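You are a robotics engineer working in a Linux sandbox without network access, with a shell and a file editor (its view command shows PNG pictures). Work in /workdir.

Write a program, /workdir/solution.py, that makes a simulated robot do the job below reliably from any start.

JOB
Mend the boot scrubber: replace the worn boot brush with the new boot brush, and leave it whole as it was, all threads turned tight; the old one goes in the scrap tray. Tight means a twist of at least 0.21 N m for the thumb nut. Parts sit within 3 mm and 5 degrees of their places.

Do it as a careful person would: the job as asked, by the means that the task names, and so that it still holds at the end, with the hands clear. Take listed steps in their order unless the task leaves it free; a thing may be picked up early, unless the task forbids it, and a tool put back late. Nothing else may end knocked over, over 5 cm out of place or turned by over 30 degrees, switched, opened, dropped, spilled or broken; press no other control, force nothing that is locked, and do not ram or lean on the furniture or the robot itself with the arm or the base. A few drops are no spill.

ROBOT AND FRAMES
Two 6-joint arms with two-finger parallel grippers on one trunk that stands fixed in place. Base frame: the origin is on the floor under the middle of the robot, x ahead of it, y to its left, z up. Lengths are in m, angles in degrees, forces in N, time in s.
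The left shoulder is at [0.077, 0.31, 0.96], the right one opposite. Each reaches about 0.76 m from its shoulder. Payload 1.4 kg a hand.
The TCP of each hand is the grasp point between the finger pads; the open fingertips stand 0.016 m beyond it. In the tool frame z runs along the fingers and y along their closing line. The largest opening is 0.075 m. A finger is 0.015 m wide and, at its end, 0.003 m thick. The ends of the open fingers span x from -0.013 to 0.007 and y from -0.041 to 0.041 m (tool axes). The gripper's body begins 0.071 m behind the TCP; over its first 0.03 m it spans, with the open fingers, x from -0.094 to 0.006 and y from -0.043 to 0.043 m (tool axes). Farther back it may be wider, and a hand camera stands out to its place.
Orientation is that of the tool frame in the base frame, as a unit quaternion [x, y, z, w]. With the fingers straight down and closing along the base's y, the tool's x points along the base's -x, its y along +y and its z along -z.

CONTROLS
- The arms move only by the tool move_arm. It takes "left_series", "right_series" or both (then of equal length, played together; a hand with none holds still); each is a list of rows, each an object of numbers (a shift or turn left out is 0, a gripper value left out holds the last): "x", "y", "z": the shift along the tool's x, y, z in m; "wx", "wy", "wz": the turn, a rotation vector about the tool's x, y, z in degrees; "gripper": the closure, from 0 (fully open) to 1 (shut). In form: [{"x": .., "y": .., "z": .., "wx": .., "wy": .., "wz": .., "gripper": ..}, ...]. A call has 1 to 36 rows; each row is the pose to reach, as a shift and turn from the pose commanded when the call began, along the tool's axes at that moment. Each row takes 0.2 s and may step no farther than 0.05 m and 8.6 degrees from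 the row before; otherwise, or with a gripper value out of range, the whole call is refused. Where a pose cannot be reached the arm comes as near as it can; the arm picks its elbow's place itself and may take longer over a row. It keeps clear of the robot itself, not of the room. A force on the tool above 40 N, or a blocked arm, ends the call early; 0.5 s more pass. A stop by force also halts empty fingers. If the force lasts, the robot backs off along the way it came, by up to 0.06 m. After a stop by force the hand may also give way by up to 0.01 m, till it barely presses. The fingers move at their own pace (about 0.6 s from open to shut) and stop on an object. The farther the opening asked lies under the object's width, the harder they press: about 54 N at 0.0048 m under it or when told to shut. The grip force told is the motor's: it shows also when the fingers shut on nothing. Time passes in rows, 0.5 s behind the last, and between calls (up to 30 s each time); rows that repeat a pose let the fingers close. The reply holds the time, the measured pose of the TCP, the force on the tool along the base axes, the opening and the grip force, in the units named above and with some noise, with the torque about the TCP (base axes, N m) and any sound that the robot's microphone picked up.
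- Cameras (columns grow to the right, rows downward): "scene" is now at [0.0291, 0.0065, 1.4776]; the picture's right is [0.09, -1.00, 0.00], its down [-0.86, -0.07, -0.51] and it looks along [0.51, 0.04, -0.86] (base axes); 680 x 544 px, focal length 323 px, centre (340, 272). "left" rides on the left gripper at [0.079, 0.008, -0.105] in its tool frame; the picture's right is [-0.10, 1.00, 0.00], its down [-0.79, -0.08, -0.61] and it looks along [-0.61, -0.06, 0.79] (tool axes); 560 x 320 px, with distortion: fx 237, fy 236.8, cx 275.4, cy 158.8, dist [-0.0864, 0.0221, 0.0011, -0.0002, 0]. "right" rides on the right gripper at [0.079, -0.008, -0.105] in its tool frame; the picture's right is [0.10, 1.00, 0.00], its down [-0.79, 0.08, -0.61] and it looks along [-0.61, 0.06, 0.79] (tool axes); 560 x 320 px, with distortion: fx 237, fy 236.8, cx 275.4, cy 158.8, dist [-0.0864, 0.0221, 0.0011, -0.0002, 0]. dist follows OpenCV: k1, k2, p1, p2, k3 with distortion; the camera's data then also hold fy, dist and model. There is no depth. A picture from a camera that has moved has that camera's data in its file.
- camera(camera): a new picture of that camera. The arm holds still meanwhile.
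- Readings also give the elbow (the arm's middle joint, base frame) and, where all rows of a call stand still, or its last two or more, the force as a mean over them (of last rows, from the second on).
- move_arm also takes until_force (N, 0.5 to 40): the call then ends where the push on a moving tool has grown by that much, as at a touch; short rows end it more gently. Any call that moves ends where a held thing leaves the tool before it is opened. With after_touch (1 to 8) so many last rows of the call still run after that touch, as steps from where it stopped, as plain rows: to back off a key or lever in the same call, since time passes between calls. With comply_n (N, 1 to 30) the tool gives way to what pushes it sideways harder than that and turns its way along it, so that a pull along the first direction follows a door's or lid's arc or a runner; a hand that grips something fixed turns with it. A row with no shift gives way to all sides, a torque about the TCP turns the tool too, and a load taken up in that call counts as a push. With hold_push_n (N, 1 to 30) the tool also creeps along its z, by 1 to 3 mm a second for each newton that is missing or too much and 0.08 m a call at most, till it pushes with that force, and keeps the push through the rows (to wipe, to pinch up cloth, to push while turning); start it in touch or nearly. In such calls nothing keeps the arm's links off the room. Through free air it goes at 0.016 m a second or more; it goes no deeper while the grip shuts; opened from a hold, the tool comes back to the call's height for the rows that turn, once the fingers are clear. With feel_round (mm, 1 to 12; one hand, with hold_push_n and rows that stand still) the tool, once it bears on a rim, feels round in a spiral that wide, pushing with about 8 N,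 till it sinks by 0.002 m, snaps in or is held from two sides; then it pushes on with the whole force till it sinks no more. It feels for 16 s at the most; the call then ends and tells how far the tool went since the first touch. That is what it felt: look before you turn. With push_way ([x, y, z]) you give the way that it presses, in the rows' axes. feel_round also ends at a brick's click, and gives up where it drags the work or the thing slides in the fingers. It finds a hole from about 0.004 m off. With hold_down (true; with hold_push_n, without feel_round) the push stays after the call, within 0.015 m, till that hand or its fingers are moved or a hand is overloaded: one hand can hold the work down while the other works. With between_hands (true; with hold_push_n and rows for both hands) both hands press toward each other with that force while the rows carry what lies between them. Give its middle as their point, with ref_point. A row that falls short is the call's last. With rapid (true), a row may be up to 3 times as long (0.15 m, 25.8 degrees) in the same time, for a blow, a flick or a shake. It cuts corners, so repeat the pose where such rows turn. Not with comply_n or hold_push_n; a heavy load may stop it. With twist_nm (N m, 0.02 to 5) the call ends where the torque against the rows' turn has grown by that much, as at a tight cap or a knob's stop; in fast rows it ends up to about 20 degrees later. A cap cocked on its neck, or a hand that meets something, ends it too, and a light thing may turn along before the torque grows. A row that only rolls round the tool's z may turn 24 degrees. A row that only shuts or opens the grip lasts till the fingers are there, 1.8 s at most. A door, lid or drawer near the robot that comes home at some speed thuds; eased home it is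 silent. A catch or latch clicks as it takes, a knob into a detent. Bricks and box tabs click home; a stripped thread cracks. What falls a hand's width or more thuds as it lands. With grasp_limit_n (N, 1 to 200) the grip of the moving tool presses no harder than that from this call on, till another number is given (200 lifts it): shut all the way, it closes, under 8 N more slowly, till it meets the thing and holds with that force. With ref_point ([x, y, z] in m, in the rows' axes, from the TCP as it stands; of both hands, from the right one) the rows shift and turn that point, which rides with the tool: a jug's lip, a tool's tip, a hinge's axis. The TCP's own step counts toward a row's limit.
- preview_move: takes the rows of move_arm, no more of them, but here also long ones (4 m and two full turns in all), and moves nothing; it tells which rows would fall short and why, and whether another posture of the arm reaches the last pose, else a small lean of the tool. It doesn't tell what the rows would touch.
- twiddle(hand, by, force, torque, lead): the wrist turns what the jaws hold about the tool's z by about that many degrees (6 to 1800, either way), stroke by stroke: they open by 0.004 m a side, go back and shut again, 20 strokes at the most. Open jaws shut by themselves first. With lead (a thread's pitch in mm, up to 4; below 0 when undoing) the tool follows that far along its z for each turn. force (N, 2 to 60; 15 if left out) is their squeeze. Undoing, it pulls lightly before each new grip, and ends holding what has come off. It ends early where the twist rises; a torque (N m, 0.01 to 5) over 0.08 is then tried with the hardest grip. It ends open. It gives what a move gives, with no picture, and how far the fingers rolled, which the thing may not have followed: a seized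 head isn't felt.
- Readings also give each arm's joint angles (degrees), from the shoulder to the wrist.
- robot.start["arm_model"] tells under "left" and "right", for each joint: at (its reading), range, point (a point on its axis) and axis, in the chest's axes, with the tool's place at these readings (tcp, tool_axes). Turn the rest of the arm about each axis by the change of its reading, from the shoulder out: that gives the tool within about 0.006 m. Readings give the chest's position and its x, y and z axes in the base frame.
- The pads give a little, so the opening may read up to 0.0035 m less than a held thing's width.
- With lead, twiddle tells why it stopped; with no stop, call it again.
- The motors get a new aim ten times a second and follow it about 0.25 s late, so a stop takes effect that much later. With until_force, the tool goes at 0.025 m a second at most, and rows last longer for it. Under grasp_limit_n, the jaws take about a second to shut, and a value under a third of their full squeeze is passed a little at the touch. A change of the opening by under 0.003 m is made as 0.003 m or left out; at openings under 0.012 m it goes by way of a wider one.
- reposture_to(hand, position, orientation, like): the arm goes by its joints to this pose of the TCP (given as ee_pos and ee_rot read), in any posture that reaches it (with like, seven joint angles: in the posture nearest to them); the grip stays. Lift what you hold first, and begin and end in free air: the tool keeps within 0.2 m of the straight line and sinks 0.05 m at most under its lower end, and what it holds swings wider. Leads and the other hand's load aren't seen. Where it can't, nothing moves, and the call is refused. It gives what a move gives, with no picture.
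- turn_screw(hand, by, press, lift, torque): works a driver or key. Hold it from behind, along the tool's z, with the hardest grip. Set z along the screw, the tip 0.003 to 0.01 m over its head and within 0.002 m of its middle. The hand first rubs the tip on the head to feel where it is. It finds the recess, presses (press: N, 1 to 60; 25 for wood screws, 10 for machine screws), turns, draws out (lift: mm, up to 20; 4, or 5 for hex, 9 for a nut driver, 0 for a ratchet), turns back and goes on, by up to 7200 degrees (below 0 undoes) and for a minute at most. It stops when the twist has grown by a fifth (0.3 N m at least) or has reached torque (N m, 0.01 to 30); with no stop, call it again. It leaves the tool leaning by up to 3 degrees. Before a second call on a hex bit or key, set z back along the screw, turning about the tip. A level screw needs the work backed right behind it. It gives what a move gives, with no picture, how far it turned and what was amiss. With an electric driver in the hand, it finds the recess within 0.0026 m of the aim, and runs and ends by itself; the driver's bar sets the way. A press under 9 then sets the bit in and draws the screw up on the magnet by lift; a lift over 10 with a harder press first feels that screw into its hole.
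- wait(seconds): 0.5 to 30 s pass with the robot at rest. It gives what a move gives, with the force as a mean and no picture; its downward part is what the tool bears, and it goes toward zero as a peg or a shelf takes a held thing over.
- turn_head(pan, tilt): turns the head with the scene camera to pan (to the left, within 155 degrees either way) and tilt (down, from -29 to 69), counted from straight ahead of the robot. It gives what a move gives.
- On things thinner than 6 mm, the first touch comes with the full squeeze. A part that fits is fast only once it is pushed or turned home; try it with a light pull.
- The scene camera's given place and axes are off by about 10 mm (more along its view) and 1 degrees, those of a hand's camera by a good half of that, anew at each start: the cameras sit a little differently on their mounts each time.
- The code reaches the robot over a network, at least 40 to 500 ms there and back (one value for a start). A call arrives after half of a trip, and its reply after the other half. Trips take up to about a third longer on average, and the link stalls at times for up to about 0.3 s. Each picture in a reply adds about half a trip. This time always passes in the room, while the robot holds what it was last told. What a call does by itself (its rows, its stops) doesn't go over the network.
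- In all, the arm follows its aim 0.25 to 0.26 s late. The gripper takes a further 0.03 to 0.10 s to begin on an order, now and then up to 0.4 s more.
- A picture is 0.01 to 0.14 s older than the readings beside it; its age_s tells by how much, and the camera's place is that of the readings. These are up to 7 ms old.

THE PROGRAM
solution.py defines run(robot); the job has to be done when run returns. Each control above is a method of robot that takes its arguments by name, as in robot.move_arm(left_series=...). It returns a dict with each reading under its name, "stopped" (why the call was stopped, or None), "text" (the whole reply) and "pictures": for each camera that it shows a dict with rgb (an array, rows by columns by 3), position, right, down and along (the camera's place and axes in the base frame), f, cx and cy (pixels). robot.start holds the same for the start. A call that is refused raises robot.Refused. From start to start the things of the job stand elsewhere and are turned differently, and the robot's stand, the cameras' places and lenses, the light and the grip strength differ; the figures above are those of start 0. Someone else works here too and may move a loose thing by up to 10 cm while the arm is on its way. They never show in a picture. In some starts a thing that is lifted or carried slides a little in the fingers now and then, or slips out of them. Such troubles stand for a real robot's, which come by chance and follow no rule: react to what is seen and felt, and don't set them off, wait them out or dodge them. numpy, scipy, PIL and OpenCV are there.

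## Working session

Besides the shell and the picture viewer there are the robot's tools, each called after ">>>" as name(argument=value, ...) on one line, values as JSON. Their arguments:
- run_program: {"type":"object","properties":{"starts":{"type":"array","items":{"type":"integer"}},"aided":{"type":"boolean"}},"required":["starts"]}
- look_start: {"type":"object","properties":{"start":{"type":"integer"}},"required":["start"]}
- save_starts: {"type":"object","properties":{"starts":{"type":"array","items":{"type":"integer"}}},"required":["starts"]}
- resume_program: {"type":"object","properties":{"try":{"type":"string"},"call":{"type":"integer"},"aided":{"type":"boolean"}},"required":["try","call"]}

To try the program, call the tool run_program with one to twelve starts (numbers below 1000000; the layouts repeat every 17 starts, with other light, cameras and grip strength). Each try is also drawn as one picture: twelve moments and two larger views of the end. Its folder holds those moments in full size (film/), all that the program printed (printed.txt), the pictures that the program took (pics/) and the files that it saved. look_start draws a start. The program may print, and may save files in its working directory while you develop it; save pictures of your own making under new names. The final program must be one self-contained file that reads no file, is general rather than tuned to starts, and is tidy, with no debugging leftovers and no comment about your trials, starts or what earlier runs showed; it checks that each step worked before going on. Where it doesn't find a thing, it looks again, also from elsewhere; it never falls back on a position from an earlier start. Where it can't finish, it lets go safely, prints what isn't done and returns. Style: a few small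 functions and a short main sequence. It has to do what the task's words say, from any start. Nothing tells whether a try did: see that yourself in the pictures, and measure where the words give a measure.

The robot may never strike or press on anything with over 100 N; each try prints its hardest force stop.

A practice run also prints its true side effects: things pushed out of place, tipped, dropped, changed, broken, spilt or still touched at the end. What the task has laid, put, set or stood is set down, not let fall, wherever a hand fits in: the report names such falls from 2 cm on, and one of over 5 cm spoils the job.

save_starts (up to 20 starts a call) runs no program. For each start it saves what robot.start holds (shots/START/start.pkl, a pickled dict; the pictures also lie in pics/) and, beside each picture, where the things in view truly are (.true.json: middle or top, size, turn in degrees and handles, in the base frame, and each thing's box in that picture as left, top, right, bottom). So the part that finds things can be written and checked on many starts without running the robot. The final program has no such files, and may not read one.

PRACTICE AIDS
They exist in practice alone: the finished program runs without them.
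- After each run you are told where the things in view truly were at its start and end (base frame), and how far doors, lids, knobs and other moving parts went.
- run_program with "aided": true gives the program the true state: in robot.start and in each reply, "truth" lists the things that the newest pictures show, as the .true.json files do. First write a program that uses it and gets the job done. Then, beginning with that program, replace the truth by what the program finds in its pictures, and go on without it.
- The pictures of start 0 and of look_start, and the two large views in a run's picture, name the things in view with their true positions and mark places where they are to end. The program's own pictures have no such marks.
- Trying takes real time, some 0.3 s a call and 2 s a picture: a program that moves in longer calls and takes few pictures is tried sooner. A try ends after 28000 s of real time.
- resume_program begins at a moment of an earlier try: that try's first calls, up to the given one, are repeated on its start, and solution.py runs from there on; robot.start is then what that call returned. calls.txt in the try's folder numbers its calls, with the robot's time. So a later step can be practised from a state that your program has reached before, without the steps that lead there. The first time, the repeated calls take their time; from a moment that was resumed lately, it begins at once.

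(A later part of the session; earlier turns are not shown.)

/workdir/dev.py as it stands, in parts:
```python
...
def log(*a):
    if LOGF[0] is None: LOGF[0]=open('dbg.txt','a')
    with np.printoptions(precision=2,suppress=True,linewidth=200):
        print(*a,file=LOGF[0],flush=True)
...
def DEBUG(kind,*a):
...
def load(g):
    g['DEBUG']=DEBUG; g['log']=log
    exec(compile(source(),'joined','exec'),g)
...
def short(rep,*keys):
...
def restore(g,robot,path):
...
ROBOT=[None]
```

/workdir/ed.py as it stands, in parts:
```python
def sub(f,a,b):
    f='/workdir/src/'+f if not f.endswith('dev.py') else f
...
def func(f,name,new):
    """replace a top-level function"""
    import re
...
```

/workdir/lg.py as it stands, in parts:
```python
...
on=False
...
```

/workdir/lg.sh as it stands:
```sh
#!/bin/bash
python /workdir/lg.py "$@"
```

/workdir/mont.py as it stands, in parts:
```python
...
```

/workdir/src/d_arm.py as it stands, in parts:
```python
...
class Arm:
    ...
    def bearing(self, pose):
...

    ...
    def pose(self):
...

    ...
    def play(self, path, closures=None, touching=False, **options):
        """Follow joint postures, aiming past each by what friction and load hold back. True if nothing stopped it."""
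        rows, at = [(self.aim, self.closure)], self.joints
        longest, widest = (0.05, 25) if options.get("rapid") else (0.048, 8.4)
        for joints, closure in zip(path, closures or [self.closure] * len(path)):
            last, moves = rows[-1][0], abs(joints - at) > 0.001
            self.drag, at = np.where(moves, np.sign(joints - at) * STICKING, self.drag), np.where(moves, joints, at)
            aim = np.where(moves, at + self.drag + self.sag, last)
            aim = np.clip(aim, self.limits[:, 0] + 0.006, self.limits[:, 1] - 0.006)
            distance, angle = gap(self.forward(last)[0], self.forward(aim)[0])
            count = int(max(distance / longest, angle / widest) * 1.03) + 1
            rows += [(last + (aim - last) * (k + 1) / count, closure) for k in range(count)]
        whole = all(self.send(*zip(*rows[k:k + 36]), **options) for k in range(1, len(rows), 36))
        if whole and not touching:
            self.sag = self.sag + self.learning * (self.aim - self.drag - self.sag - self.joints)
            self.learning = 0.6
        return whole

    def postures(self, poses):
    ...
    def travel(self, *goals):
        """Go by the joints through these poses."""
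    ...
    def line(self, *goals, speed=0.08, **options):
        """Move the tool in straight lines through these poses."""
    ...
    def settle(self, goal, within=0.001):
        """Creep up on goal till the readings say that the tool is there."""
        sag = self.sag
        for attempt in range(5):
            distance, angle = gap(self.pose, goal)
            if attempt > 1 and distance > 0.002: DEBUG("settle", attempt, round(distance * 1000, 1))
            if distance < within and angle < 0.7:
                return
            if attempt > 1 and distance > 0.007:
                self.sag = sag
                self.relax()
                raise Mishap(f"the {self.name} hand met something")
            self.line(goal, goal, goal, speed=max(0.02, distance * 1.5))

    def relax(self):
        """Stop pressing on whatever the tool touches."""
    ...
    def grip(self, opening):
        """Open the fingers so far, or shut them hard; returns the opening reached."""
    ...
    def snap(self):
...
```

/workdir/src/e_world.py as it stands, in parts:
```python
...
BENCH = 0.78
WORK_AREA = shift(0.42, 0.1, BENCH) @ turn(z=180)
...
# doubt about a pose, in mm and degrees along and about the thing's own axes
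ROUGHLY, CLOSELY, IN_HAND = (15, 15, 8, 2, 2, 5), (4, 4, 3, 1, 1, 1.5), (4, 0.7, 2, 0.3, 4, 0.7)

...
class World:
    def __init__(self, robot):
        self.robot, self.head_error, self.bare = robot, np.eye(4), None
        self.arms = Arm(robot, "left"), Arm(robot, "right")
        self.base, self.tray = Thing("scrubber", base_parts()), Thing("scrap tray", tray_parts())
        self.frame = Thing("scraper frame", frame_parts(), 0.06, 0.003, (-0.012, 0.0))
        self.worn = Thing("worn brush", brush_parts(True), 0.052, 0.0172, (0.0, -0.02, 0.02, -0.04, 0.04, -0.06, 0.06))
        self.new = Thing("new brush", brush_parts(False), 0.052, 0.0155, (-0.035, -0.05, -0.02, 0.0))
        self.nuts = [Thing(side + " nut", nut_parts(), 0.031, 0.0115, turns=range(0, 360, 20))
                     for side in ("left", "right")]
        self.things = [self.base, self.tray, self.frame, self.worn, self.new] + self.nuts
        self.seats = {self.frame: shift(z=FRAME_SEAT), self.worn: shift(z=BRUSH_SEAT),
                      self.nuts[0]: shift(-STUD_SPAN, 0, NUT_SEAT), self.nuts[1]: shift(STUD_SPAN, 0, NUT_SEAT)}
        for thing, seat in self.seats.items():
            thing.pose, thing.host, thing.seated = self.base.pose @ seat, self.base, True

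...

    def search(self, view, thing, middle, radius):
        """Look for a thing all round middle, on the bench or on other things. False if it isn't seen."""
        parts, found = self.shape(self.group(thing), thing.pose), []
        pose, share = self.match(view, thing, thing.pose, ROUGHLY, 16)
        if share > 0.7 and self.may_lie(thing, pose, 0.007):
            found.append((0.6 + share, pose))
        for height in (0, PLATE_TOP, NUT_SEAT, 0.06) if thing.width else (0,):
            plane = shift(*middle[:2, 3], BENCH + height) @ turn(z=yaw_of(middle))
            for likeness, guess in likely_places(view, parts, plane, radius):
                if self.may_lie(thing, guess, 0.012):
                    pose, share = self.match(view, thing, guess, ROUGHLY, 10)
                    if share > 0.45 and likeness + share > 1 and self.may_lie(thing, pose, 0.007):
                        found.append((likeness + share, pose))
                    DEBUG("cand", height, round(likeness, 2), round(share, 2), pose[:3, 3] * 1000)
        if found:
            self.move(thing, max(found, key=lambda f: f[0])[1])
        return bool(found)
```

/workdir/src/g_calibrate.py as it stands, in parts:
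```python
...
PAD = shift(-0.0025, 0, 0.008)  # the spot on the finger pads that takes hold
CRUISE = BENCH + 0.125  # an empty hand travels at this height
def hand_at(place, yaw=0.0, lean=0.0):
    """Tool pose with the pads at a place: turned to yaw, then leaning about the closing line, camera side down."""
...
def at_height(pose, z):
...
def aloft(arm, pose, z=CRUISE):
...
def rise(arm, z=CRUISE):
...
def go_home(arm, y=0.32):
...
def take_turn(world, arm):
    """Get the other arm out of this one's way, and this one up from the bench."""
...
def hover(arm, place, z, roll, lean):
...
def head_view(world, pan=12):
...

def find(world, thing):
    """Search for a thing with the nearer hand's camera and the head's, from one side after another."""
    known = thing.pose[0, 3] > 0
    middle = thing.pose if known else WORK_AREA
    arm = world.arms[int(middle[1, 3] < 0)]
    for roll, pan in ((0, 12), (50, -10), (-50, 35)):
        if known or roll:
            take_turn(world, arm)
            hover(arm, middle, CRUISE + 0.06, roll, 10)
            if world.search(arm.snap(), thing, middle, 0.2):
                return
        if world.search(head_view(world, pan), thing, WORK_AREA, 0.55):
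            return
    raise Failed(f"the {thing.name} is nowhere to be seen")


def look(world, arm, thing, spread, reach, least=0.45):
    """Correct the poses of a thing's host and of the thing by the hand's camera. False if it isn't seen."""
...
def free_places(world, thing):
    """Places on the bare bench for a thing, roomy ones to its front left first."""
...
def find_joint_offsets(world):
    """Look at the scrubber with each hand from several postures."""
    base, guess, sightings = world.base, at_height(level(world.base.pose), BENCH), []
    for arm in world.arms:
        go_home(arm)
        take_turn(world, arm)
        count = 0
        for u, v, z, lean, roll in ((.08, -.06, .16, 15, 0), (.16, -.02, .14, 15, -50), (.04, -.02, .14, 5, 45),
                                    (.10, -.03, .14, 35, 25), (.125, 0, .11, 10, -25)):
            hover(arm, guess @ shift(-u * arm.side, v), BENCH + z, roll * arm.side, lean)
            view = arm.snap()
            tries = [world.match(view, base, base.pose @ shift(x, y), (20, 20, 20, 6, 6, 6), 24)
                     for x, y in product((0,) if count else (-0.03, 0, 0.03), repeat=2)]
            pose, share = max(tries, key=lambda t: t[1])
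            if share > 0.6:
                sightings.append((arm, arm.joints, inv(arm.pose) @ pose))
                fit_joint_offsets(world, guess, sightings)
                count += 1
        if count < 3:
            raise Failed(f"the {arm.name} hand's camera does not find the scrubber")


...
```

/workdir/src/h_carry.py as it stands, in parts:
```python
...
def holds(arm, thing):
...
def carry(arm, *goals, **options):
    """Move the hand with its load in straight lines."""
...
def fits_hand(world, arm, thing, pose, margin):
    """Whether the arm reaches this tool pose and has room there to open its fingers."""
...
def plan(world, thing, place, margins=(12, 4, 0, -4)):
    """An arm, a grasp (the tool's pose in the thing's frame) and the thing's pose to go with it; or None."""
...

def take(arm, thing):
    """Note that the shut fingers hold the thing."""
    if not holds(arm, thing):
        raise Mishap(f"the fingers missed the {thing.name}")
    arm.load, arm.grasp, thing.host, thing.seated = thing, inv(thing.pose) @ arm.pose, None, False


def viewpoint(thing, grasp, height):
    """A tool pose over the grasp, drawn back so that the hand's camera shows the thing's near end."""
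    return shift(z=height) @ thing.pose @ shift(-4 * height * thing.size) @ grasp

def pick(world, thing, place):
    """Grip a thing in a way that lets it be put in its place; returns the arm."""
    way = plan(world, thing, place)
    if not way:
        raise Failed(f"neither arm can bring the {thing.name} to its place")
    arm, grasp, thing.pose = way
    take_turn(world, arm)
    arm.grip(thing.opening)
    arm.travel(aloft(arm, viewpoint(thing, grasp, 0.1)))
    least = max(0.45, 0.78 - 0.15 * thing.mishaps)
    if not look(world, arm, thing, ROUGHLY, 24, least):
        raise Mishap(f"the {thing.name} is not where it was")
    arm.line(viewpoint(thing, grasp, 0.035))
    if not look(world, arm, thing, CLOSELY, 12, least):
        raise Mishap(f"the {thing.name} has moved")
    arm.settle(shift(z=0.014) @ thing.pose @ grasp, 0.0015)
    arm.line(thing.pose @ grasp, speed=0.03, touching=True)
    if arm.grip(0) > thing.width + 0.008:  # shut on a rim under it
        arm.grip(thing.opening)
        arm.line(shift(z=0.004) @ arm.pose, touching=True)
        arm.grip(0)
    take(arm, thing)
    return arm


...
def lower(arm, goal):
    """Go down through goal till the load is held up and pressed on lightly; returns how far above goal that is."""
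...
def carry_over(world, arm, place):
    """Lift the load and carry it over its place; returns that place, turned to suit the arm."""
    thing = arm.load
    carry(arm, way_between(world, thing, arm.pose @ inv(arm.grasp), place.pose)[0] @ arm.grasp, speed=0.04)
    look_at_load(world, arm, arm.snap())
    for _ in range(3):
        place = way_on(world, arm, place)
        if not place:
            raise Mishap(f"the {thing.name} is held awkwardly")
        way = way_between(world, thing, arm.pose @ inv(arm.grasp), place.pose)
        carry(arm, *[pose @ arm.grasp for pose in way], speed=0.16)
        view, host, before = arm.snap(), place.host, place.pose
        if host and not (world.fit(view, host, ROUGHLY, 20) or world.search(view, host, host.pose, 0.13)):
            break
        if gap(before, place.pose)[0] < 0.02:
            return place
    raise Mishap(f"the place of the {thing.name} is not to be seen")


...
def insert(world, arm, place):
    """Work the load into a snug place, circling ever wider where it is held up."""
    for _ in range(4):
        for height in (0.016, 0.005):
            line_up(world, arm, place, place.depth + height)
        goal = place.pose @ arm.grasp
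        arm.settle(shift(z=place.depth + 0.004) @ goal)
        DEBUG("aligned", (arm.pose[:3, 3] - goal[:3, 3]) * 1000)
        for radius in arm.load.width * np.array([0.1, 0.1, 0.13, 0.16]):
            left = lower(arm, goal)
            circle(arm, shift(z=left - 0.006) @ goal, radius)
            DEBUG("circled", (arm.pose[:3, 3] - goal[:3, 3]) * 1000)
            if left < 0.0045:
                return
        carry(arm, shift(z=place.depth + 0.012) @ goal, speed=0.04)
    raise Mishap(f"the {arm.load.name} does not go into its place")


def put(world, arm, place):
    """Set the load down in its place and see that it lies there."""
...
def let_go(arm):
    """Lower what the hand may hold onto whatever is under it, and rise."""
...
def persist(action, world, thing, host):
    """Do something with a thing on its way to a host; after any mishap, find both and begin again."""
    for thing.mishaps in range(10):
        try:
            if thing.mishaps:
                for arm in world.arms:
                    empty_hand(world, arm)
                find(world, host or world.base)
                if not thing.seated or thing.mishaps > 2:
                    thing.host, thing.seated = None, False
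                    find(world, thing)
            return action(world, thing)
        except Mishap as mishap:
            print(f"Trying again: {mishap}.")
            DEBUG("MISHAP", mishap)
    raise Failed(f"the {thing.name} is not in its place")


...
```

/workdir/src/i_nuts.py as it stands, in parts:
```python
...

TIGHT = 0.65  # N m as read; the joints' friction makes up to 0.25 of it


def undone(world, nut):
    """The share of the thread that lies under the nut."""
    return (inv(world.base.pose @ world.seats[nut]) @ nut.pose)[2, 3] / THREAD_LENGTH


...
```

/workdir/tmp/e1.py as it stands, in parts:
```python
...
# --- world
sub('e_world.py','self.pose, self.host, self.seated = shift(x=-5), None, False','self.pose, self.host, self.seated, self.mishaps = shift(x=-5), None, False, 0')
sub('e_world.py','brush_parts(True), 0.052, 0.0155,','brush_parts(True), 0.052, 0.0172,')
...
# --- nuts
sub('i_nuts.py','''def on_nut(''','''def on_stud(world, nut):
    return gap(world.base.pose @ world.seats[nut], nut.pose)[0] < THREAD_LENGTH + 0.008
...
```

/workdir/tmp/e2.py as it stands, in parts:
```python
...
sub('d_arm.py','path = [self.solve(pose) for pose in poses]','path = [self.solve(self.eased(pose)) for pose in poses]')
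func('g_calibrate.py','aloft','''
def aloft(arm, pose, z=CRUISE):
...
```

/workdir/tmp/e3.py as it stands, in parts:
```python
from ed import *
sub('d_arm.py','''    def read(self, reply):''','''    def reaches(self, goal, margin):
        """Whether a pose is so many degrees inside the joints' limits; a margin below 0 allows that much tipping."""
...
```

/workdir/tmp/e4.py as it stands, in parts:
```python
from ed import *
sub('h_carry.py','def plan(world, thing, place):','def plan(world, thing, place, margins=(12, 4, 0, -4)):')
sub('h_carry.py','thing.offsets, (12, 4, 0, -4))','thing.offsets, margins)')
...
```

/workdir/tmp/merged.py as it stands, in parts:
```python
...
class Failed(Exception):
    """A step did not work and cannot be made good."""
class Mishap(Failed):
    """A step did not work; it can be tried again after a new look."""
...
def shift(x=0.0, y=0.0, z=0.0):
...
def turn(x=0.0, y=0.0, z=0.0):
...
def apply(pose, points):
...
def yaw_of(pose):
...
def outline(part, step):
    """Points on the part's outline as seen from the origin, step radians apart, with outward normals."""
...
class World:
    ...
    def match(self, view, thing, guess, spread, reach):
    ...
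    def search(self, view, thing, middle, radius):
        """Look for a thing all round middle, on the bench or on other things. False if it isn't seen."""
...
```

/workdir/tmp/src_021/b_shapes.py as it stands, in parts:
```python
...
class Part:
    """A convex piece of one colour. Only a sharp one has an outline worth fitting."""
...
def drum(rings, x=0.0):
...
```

```bash
cd /workdir && ./lg.sh 023_start50 6 '^  t|^cand|^lower|^settle|^circ|truth' 110 2>/dev/null | head -14; R=runs/023_start50/fits; n=$(./lg.sh 023_start50 6 '^  t|^cand' | grep -m1 'look scrubber' | grep -oP 'fit \(\K\d+'); python mont.py tmp/m.png 2 0.62 $R/$(printf %03d $((n-1))).jpg $R/$(printf %03d $n).jpg $R/$(printf %03d $((n+3))).jpg $R/$(printf %03d $((n+4))).jpg
cat > t9.py <<'E'
from off import *
import glob
for f in sorted(glob.glob('runs/023*/moves.pkl')):
    M=pickle.load(open(f,'rb'))
    for n in ('left','right'):
        m=[x for x in M if x[0]==n]; J=np.degrees([x[2] for x in m]); A=np.degrees([x[1] for x in m]); E=A-J
        ok=np.array([not x[4] and x[3]<10 for x in m])[1:]; d=np.diff(J,axis=0); out=[]
        for k in range(6):
            up=ok&(d[:,k]>.3); dn=ok&(d[:,k]<-.3)
            out.append('%.2f(%.1f)'%((np.median(E[1:][up,k])-np.median(E[1:][dn,k]))/2,np.subtract(*np.percentile(E[1:][up,k],[80,20]))/2))
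        print(f[14:16],n[0],*out,end=' | ' if n=='left' else '\n')
E
python t9.py
```

```text
===== 6 put the scraper frame back
plan scraper frame left 10 -0.01 -111.32 -54.87
look scraper frame 0.99 [0.0 0.6 0.3 0.1 -0.0 -0.0] fit (116, 232)
look scraper frame 0.9 [2.4 -2.8 0.3 -0.3 -0.0 -0.7] fit (117, 276)
look scraper frame 0.54 [-0.1 2.5 1.4 -0.0 0.3 0.5] fit (118, 267)
look scrubber 0.72 [2.0 -1.7 0.6 0.2 -0.0 -0.3] fit (119, 309)
look scrubber 0.64 [-0.1 0.3 1.0 0.3 0.0 0.2] fit (120, 356)
look scraper frame 0.16 [0.1 0.1 -0.0 -0.0 0.0 0.0] fit (121, 235)
look scraper frame 0.17 [2.6 0.0 -0.3 -0. 0.3 -0.1] fit (122, 232)
look scrubber 0.76 [-0.0 -0.1 -0.5 -0.3 0.0 -0.1] fit (123, 316)
look scraper frame 0.2 [2.1 -0.0 -1.1 -0.0 -0.0 -0.3] fit (124, 256)
look scraper frame 0.2 [2.0 0.0 -1.0 -0.0 0.0 -0.3] fit (125, 257)
aligned [-0.4 0.4 30.1]
look scrubber 0.72 [0.4 -0.5 0.4 1.5 -0.1 0.1] fit (126, 309)
50 l 0.29(0.1) 0.70(0.5) 0.59(0.5) 0.34(0.4) 0.27(0.2) 0.30(0.2) | 50 r 0.16(0.1) 0.52(0.4) 0.51(0.4) 0.47(0.3) 0.53(0.2) 0.31(0.3)
51 l 0.19(0.1) 0.71(0.3) 0.39(0.3) 0.28(0.4) 0.39(0.2) 0.19(0.1) | 51 r 0.15(0.0) 0.65(0.1) 0.54(0.3) 0.31(0.2) 0.50(0.0) 0.20(0.2)
52 l 0.24(0.1) 0.53(0.3) 0.49(0.2) 0.42(0.3) 0.34(0.1) 0.20(0.2) | 52 r 0.20(0.1) 0.69(0.4) 0.67(0.3) 0.38(0.3) 0.35(0.2) 0.21(0.2)
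53 l 0.15(0.1) 0.65(0.3) 0.53(0.3) 0.38(0.3) 0.26(0.2) 0.26(0.3) | 53 r 0.15(0.1) 0.72(0.4) 0.41(0.3) 0.30(0.3) 0.28(0.2) 0.29(0.8)
54 l 0.18(0.1) 0.73(0.3) 0.40(0.3) 0.37(0.3) 0.29(0.3) 0.24(0.2) | 54 r 0.14(0.0) 0.61(0.4) 0.61(0.3) 0.46(0.5) 0.32(0.0) 0.33(0.2)
56 l 0.17(0.1) 0.59(0.2) 0.46(0.3) 0.36(0.4) 0.29(0.1) 0.21(0.2) | 56 r 0.13(0.1) 0.70(0.4) 0.49(0.3) 0.23(0.5) 0.35(0.1) 0.23(0.2)
58 l 0.26(0.1) 0.74(0.3) 0.43(0.2) 0.29(0.3) 0.37(0.4) 0.30(0.2) | 58 r 0.15(0.1) 0.51(0.4) 0.44(0.6) 0.30(0.4) 0.32(0.2) 0.35(0.2)
59 l 0.21(0.1) 0.69(0.2) 0.29(0.4) 0.40(0.3) 0.30(0.2) 0.30(0.1) | 59 r 0.35(0.1) 0.60(0.3) 0.18(0.3) 0.25(0.4) 0.29(0.1) 0.21(0.2)
numpy/_core/fromnumeric.py:3860: RuntimeWarning: Mean of empty slice.
  return _methods._mean(a, axis=axis, dtype=dtype,
numpy/_core/_methods.py:144: RuntimeWarning: invalid value encountered in scalar divide
  ret = ret.dtype.type(ret / rcount)
Traceback (most recent call last):
  File "/workdir/t9.py", line 10, in <module>
    out.append('%.2f(%.1f)'%((np.median(E[1:][up,k])-np.median(E[1:][dn,k]))/2,np.subtract(*np.percentile(E[1:][up,k],[80,20]))/2))
                                                                                            ~~~~~~~~~~~~~^^^^^^^^^^^^^^^^^^^^^
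IndexError: index -1 is out of bounds for axis 0 with size 0
```

View /workdir/tmp/m.png

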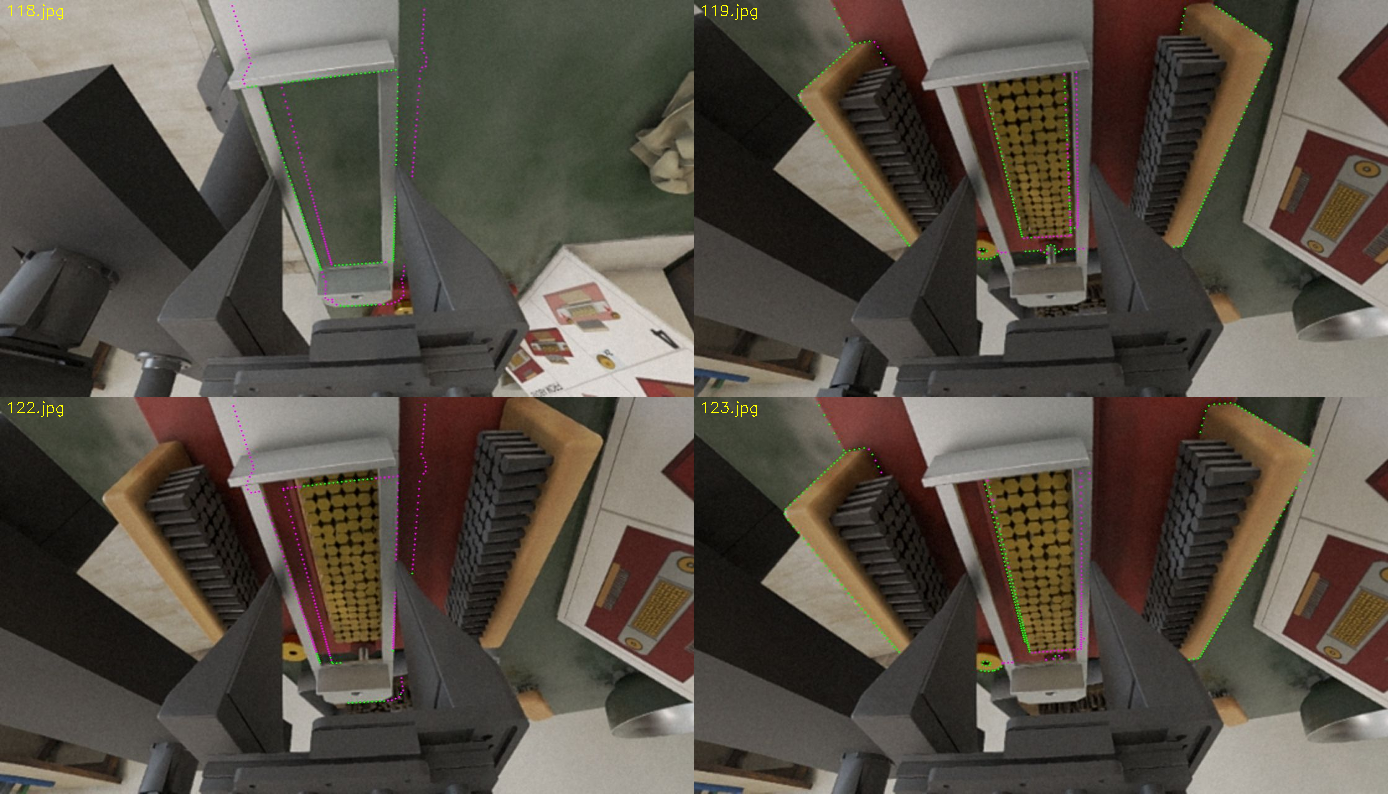

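```bash
cd /workdir && cat > tmp/st.py <<'E'
import re,glob
out={}
for f in sorted(glob.glob('runs/02[123]*/dbg.txt')):
    L=list(open(f))
    for i,l in enumerate(L):
        m=re.match(r'cand (\S+) (\S+) (\S+) ',l)
        if m and float(m[3])>.45 and float(m[2])+float(m[3])>.95:
            name=re.match(r'look (\D+) ',L[i-1])[1]; n=re.search(r', (\d+)\)',L[i-1])[1]
            out.setdefault(name[-5:],[]).append('%d+%d(%s)'%(100*float(m[2]),100*float(m[3]),n))
for k,v in out.items(): print(k,' '.join(sorted(v,key=lambda s:sum(map(int,re.findall(r'\d+',s)[:2])))[:22]))
E
python tmp/st.py
```

```text
ubber 33+80(317) 32+84(289) 25+96(192) 36+87(349) 37+92(267) 37+95(228) 42+90(273) 40+92(309) 43+90(281) 44+90(294) 43+92(268) 40+97(199) 44+95(307) 52+93(333) 51+95(232) 50+96(278) 52+95(312) 52+97(239) 52+97(271) 53+97(291) 53+97(291) 52+99(271)
 tray 31+65(74) 32+64(42) 42+54(57) 32+64(72) 33+64(84) 32+66(56) 48+52(96) 43+57(97) 42+61(49) 49+56(87) 45+60(98) 48+59(95) 48+69(100) 38+81(100) 48+72(90) 53+77(102) 46+85(102) 49+88(96) 52+85(97) 43+94(106) 44+96(107) 50+90(105)
brush 49+47(57) 48+48(64) 50+46(61) 48+48(56) 35+61(54) 50+47(57) 49+48(64) 48+49(152) 51+46(48) 51+47(57) 38+60(88) 45+53(90) 46+53(59) 52+47(59) 51+48(56) 51+49(49) 45+55(55) 38+63(82) 48+54(59) 46+56(64) 54+49(45) 39+64(159)
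t nut 48+50(14) 51+57(12) 49+60(10) 50+60(10) 52+60(10) 51+67(12) 42+88(32) 47+85(13) 49+93(15) 59+92(12) 56+100(27) 57+100(28) 61+100(28) 62+100(12) 63+100(12) 63+100(13) 64+100(27) 65+100(12) 70+100(16) 70+100(26) 72+100(17) 86+88(26)
frame 41+57(156) 36+76(49) 56+75(153) 52+88(145) 60+95(191) 62+99(146) 63+99(248) 65+98(241) 64+99(249) 66+98(249) 67+97(188) 72+99(250) 73+99(248) 75+99(240) 77+98(249)
```

```bash
cd /workdir && cat > tmp/e5.py <<'E'
from ed import *
func('b_shapes.py','nut_parts','''
def nut_parts(upturned=False):
    """The side mirrors what is around it, so only the upper face has an outline."""
    disc, hub = (0, 10.3) if upturned else (6.7, 0)
    return [Part(drum([(15.5, disc), (15.5, disc + 9.8)]), "brass", False),
            Part(drum([(15.5, disc + 9.8), (15.2, disc + 10.3)]), "brass"),
            Part(drum([(8.5, hub), (8.5, hub + 6.7)]), "brass", False), Part(drum([(4.2, 17), (4.2, 17.1)]), "black")]
''')
sub('d_arm.py','''        sag = self.sag
        for attempt in range(5):
            distance, angle = gap(self.pose, goal)
''','''        sag, before = self.sag, self.pose
        for attempt in range(5):
            distance, angle = gap(self.pose, goal)
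''')
sub('d_arm.py','''            if attempt > 1 and distance > 0.007:
''','''            if attempt > 1 and distance > 0.006 and gap(self.pose, before)[0] < 0.0015:
''')
sub('d_arm.py','''hand met something")
            self.line''','''hand met something")
            before = self.pose
            self.line''')
sub('e_world.py','''    def search(self, view, thing, middle, radius):
        """Look for a thing all round middle, on the bench or on other things. False if it isn't seen."""''','''    def search(self, view, thing, middle, radius, least=1.15):
        """Look for a thing all round middle, on the bench or on other things. False if it isn't seen.

        A place scores up to 1 for its colours and 1 for its outline, and needs the least score given."""''')
sub('e_world.py','''thing, guess, ROUGHLY, 10)
                    if share > 0.45 and likeness + share > 1 and''','''thing, guess, RESTING, 10)
                    if share > 0.45 and likeness + share > least and''')
sub('e_world.py','pose, share = self.match(view, thing, thing.pose, ROUGHLY, 16)','pose, share = self.match(view, thing, thing.pose, RESTING, 16)')
sub('e_world.py','''ROUGHLY, CLOSELY, IN_HAND = (15, 15, 8, 2, 2, 5), (4, 4, 3, 1, 1, 1.5), (4, 0.7, 2, 0.3, 4, 0.7)''','''ROUGHLY, RESTING = (15, 15, 8, 2, 2, 5), (15, 15, 4, 2, 2, 5)
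CLOSELY, IN_HAND = (4, 4, 3, 1, 1, 1.5), (4, 0.7, 2, 0.3, 4, 0.7)''')
func('g_calibrate.py','hover','''
def hand_view(world, place, z, roll):
    """A picture of a place by the nearer hand, which stands back from it at that height."""
    arm = world.arms[int(place[1, 3] < 0)]
    yaw = arm.bearing(place) + roll
    take_turn(world, arm)
    arm.travel(aloft(arm, hand_at(shift(*place[:3, 3]) @ turn(z=yaw) @ shift(-0.07), yaw, 5), z))
    return arm.snap()
''')
sub('g_calibrate.py','''            hover(arm, guess @ shift(-u * arm.side, v), BENCH + z, roll * arm.side, lean)
''','''            spot = guess @ shift(-u * arm.side, v)
            arm.travel(aloft(arm, hand_at(spot, arm.bearing(spot) + roll * arm.side, lean), BENCH + z))
''')
func('g_calibrate.py','find','''
def find(world, thing):
    """Search for a thing with the nearer hand's camera and the head's, from one side after another."""
    known = thing.pose[0, 3] > 0
    middle = thing.pose if known else WORK_AREA
    for roll, pan, least in ((0, 12, 1.25), (50, -10, 1.15), (-50, 35, 1.0)):
        if (known or roll) and world.search(hand_view(world, middle, CRUISE + 0.06, roll), thing, middle, 0.2, least):
            return
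        if world.search(head_view(world, pan), thing, WORK_AREA, 0.55, least):
            return
    raise Failed(f"the {thing.name} is nowhere to be seen")
''')
func('h_carry.py','take','''
def take(arm, thing):
    """Note that the shut fingers hold the thing; they have centred it and turned it square."""
    if not holds(arm, thing):
        raise Mishap(f"the fingers missed the {thing.name}")
    grasp = inv(thing.pose) @ arm.pose
    (x, y), skew = (grasp @ PAD)[:2, 3], np.degrees(np.arctan2(grasp[0, 1], grasp[1, 1]))
    arm.load, arm.grasp = thing, shift(x) @ turn(z=skew) @ shift(-x, -y) @ grasp
    thing.host, thing.seated = None, False
''')
sub('h_carry.py','''    if arm.grip(0) > thing.width + 0.008:  # shut on a rim under it
        arm.grip(thing.opening)
        arm.line(shift(z=0.004) @ arm.pose, touching=True)
        arm.grip(0)
''','''    while arm.grip(0) > thing.width + 0.008 and gap(arm.pose, thing.pose @ grasp)[0] < 0.006:  # shut on a rim under it
        arm.grip(thing.opening)
        arm.settle(shift(z=0.004) @ arm.pose, 0.0015)
''')
sub('h_carry.py','raise Failed(f"neither arm can bring','raise Mishap(f"neither arm can bring')
sub('h_carry.py','for pose in way], speed=0.16)','for pose in way], speed=min(0.16, 0.05 + gap(way[0], way[-1])[0] / 3))')
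sub('h_carry.py','''                    find(world, thing)
''','''                    find(world, thing)
                    if thing in world.nuts:
                        set_upright(world, thing)
''')
sub('i_nuts.py','''def undone(''','''def upturned(world, nut):
    """Whether the nut lies on its head: seen at a slant, its bore then stands off the middle of its rim."""
    evidence = 0.0
    for roll in (0, 50, -50):
        view, fits = hand_view(world, nut.pose, CRUISE, roll), []
        for nut.parts in (nut_parts(False), nut_parts(True)):
            fits.append(world.match(view, nut, nut.pose, ROUGHLY, 12))
        if max(fits[0][1], fits[1][1]) > 0.6:
            evidence += fits[1][1] - fits[0][1]
            nut.pose = fits[int(evidence > 0)][0]
        if abs(evidence) > 0.1:
            break
    nut.parts = nut_parts(evidence > 0)
    return evidence > 0


def room_to_swing(world, nut):
    """A place for the nut, an arm and its yaw there, at which the hand can lean far to both sides."""
    for place, arm, angle in product(free_places(world, world.frame), world.arms, (0, 180)):
        yaw = yaw_of(place.pose) + angle
        poses = [hand_at(place.pose @ shift(z=0.01), yaw, lean) for lean in (-SWING, 0, SWING)]
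        if all(fits_hand(world, arm, nut, pose, 4) for pose in poses) and plan(world, nut, place):
            return place, arm, yaw
    raise Failed(f"there is no room to turn the {nut.name} over")


def turn_over(world, nut):
    """Stand a nut that lies on its head on its rim, and then on its foot, by two swings about the closing line."""
    def hand(height, lean):
        return hand_at(at_height(nut.pose, floor + height), yaw, lean)

    place, arm, yaw = room_to_swing(world, nut)
    put(world, pick(world, nut, place), place)
    floor = nut.pose[2, 3]
    take_turn(world, arm)
    arm.grip(nut.opening)
    arm.travel(aloft(arm, hand(0.05, 0)))
    for lean in (0, -SWING):
        arm.line(hand(0.05, lean))
        if not look(world, arm, nut, RESTING, 16):
            raise Mishap(f"the {nut.name} is not where it was")
    for height in (0.011, 0.015):
        arm.settle(hand(0.025, -SWING), 0.0015)
        arm.line(hand(height, -SWING), speed=0.03, touching=True)
        arm.grip(0)
        take(arm, nut)
        carry(arm, hand(0.032, -SWING), hand(0.032, SWING))
        lower(arm, hand(0.015, SWING))
        nut.pose = shift(*apply(arm.pose @ inv(arm.grasp), [0, 0, 0.005]))
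        DEBUG("swung", nut.pose[:3, 3] * 1000, floor)
        arm.relax()
        arm.grip(nut.opening)
        arm.load = None
        arm.line(hand(0.025, SWING))
    nut.pose, nut.parts = at_height(nut.pose, floor), nut_parts()
    rise(arm)


def set_upright(world, nut):
    while upturned(world, nut):
        turn_over(world, nut)
        find(world, nut)


def undone(''')
sub('i_nuts.py','''makes up to 0.25 of it
''','''makes up to 0.25 of it
SWING = 38  # how far the hand can lean before its body or camera nears the bench
''')
sub('i_nuts.py','''    while upturned(world, nut):
        turn_over(world, nut)
        find(world, nut)
''','''    for _ in range(4):
        if not upturned(world, nut):
            return
        turn_over(world, nut)
        find(world, nut)
    raise Failed(f"the {nut.name} lies on its head")
''')
E
python tmp/e5.py; cat >> dev.py <<'E'
def midway(g,robot,run,state,call,t):
    """the world of a saved state, with the arms as they were commanded at time t"""
    w=restore(g,robot,f'/workdir/runs/{run}/state_{state}.pkl'); w.robot.n=call+1; ROBOT[0]=w.robot
    M=pickle.load(open(f'/workdir/runs/{run}/moves.pkl','rb'))
    for a in w.arms:
        m=[m for m in M if m[0]==a.name and m[-1]<=t+.06][-1]; a.aim,a.closure,a.load=m[1],m[6],None; a.drag=a.drag*0; a.sag=a.aim-a.joints
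    return w
E
cat > solution.py <<'E'
import sys; sys.path.insert(0,'/workdir')
import dev; dev.load(globals())
def run(robot):
    w=dev.midway(globals(),robot,'023_start65',1,179,351.2); nut=w.nuts[1]; a=w.arms[1]
    nut.pose=shift(*a.pose[:2,3],.85); nut.host=None; nut.seated=False
    let_go(a); find(w,w.base); find(w,nut); set_upright(w,nut)
    log(*dev.short(w.robot.seen,'nut'))
    for a in w.arms: go_home(a)
E
grep -n '^179\b' runs/023_start65/calls.txt | cut -c1-150; grep -n '^17[89]' runs/023_start65/calls.txt | cut -c1-100; tail -c 300 runs/023_start65/calls.txt | head -3
```

```text
179:179 351.2 s move_arm
178:178 347.9 s camera
179:179 351.2 s move_arm
69.1 s turn_head
192 369.4 s camera
193 377.1 s move_arm
```

```bash
cd /workdir && ls && cat solution.py | head -60 && wc -l src/*.py
```

```text
__pycache__
bal.py
det.py
dev.py
dims.py
ed.py
ends.py
exp1.py
exp2.py
kin.py
lg.py
lg.sh
lib0.py
merge.py
mont.py
off.py
pics
plantest.py
res.sh
runs
shots
solution.py
src
start0
t1.py
t2.py
t3.py
t4.py
t5.py
t6.py
t7.py
t8.py
t9.py
tmp
top.py
vis0.py
import sys; sys.path.insert(0,'/workdir')
import dev; dev.load(globals())
def run(robot):
    w=dev.midway(globals(),robot,'023_start65',1,179,351.2); nut=w.nuts[1]; a=w.arms[1]
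    nut.pose=shift(*a.pose[:2,3],.85); nut.host=None; nut.seated=False
    let_go(a); find(w,w.base); find(w,nut); set_upright(w,nut)
    log(*dev.short(w.robot.seen,'nut'))
    for a in w.arms: go_home(a)
   79 src/a_geom.py
   98 src/b_shapes.py
  172 src/c_vision.py
  191 src/d_arm.py
  114 src/e_world.py
  170 src/g_calibrate.py
  262 src/h_carry.py
  172 src/i_nuts.py
   44 src/z_main.py
 1302 total
```

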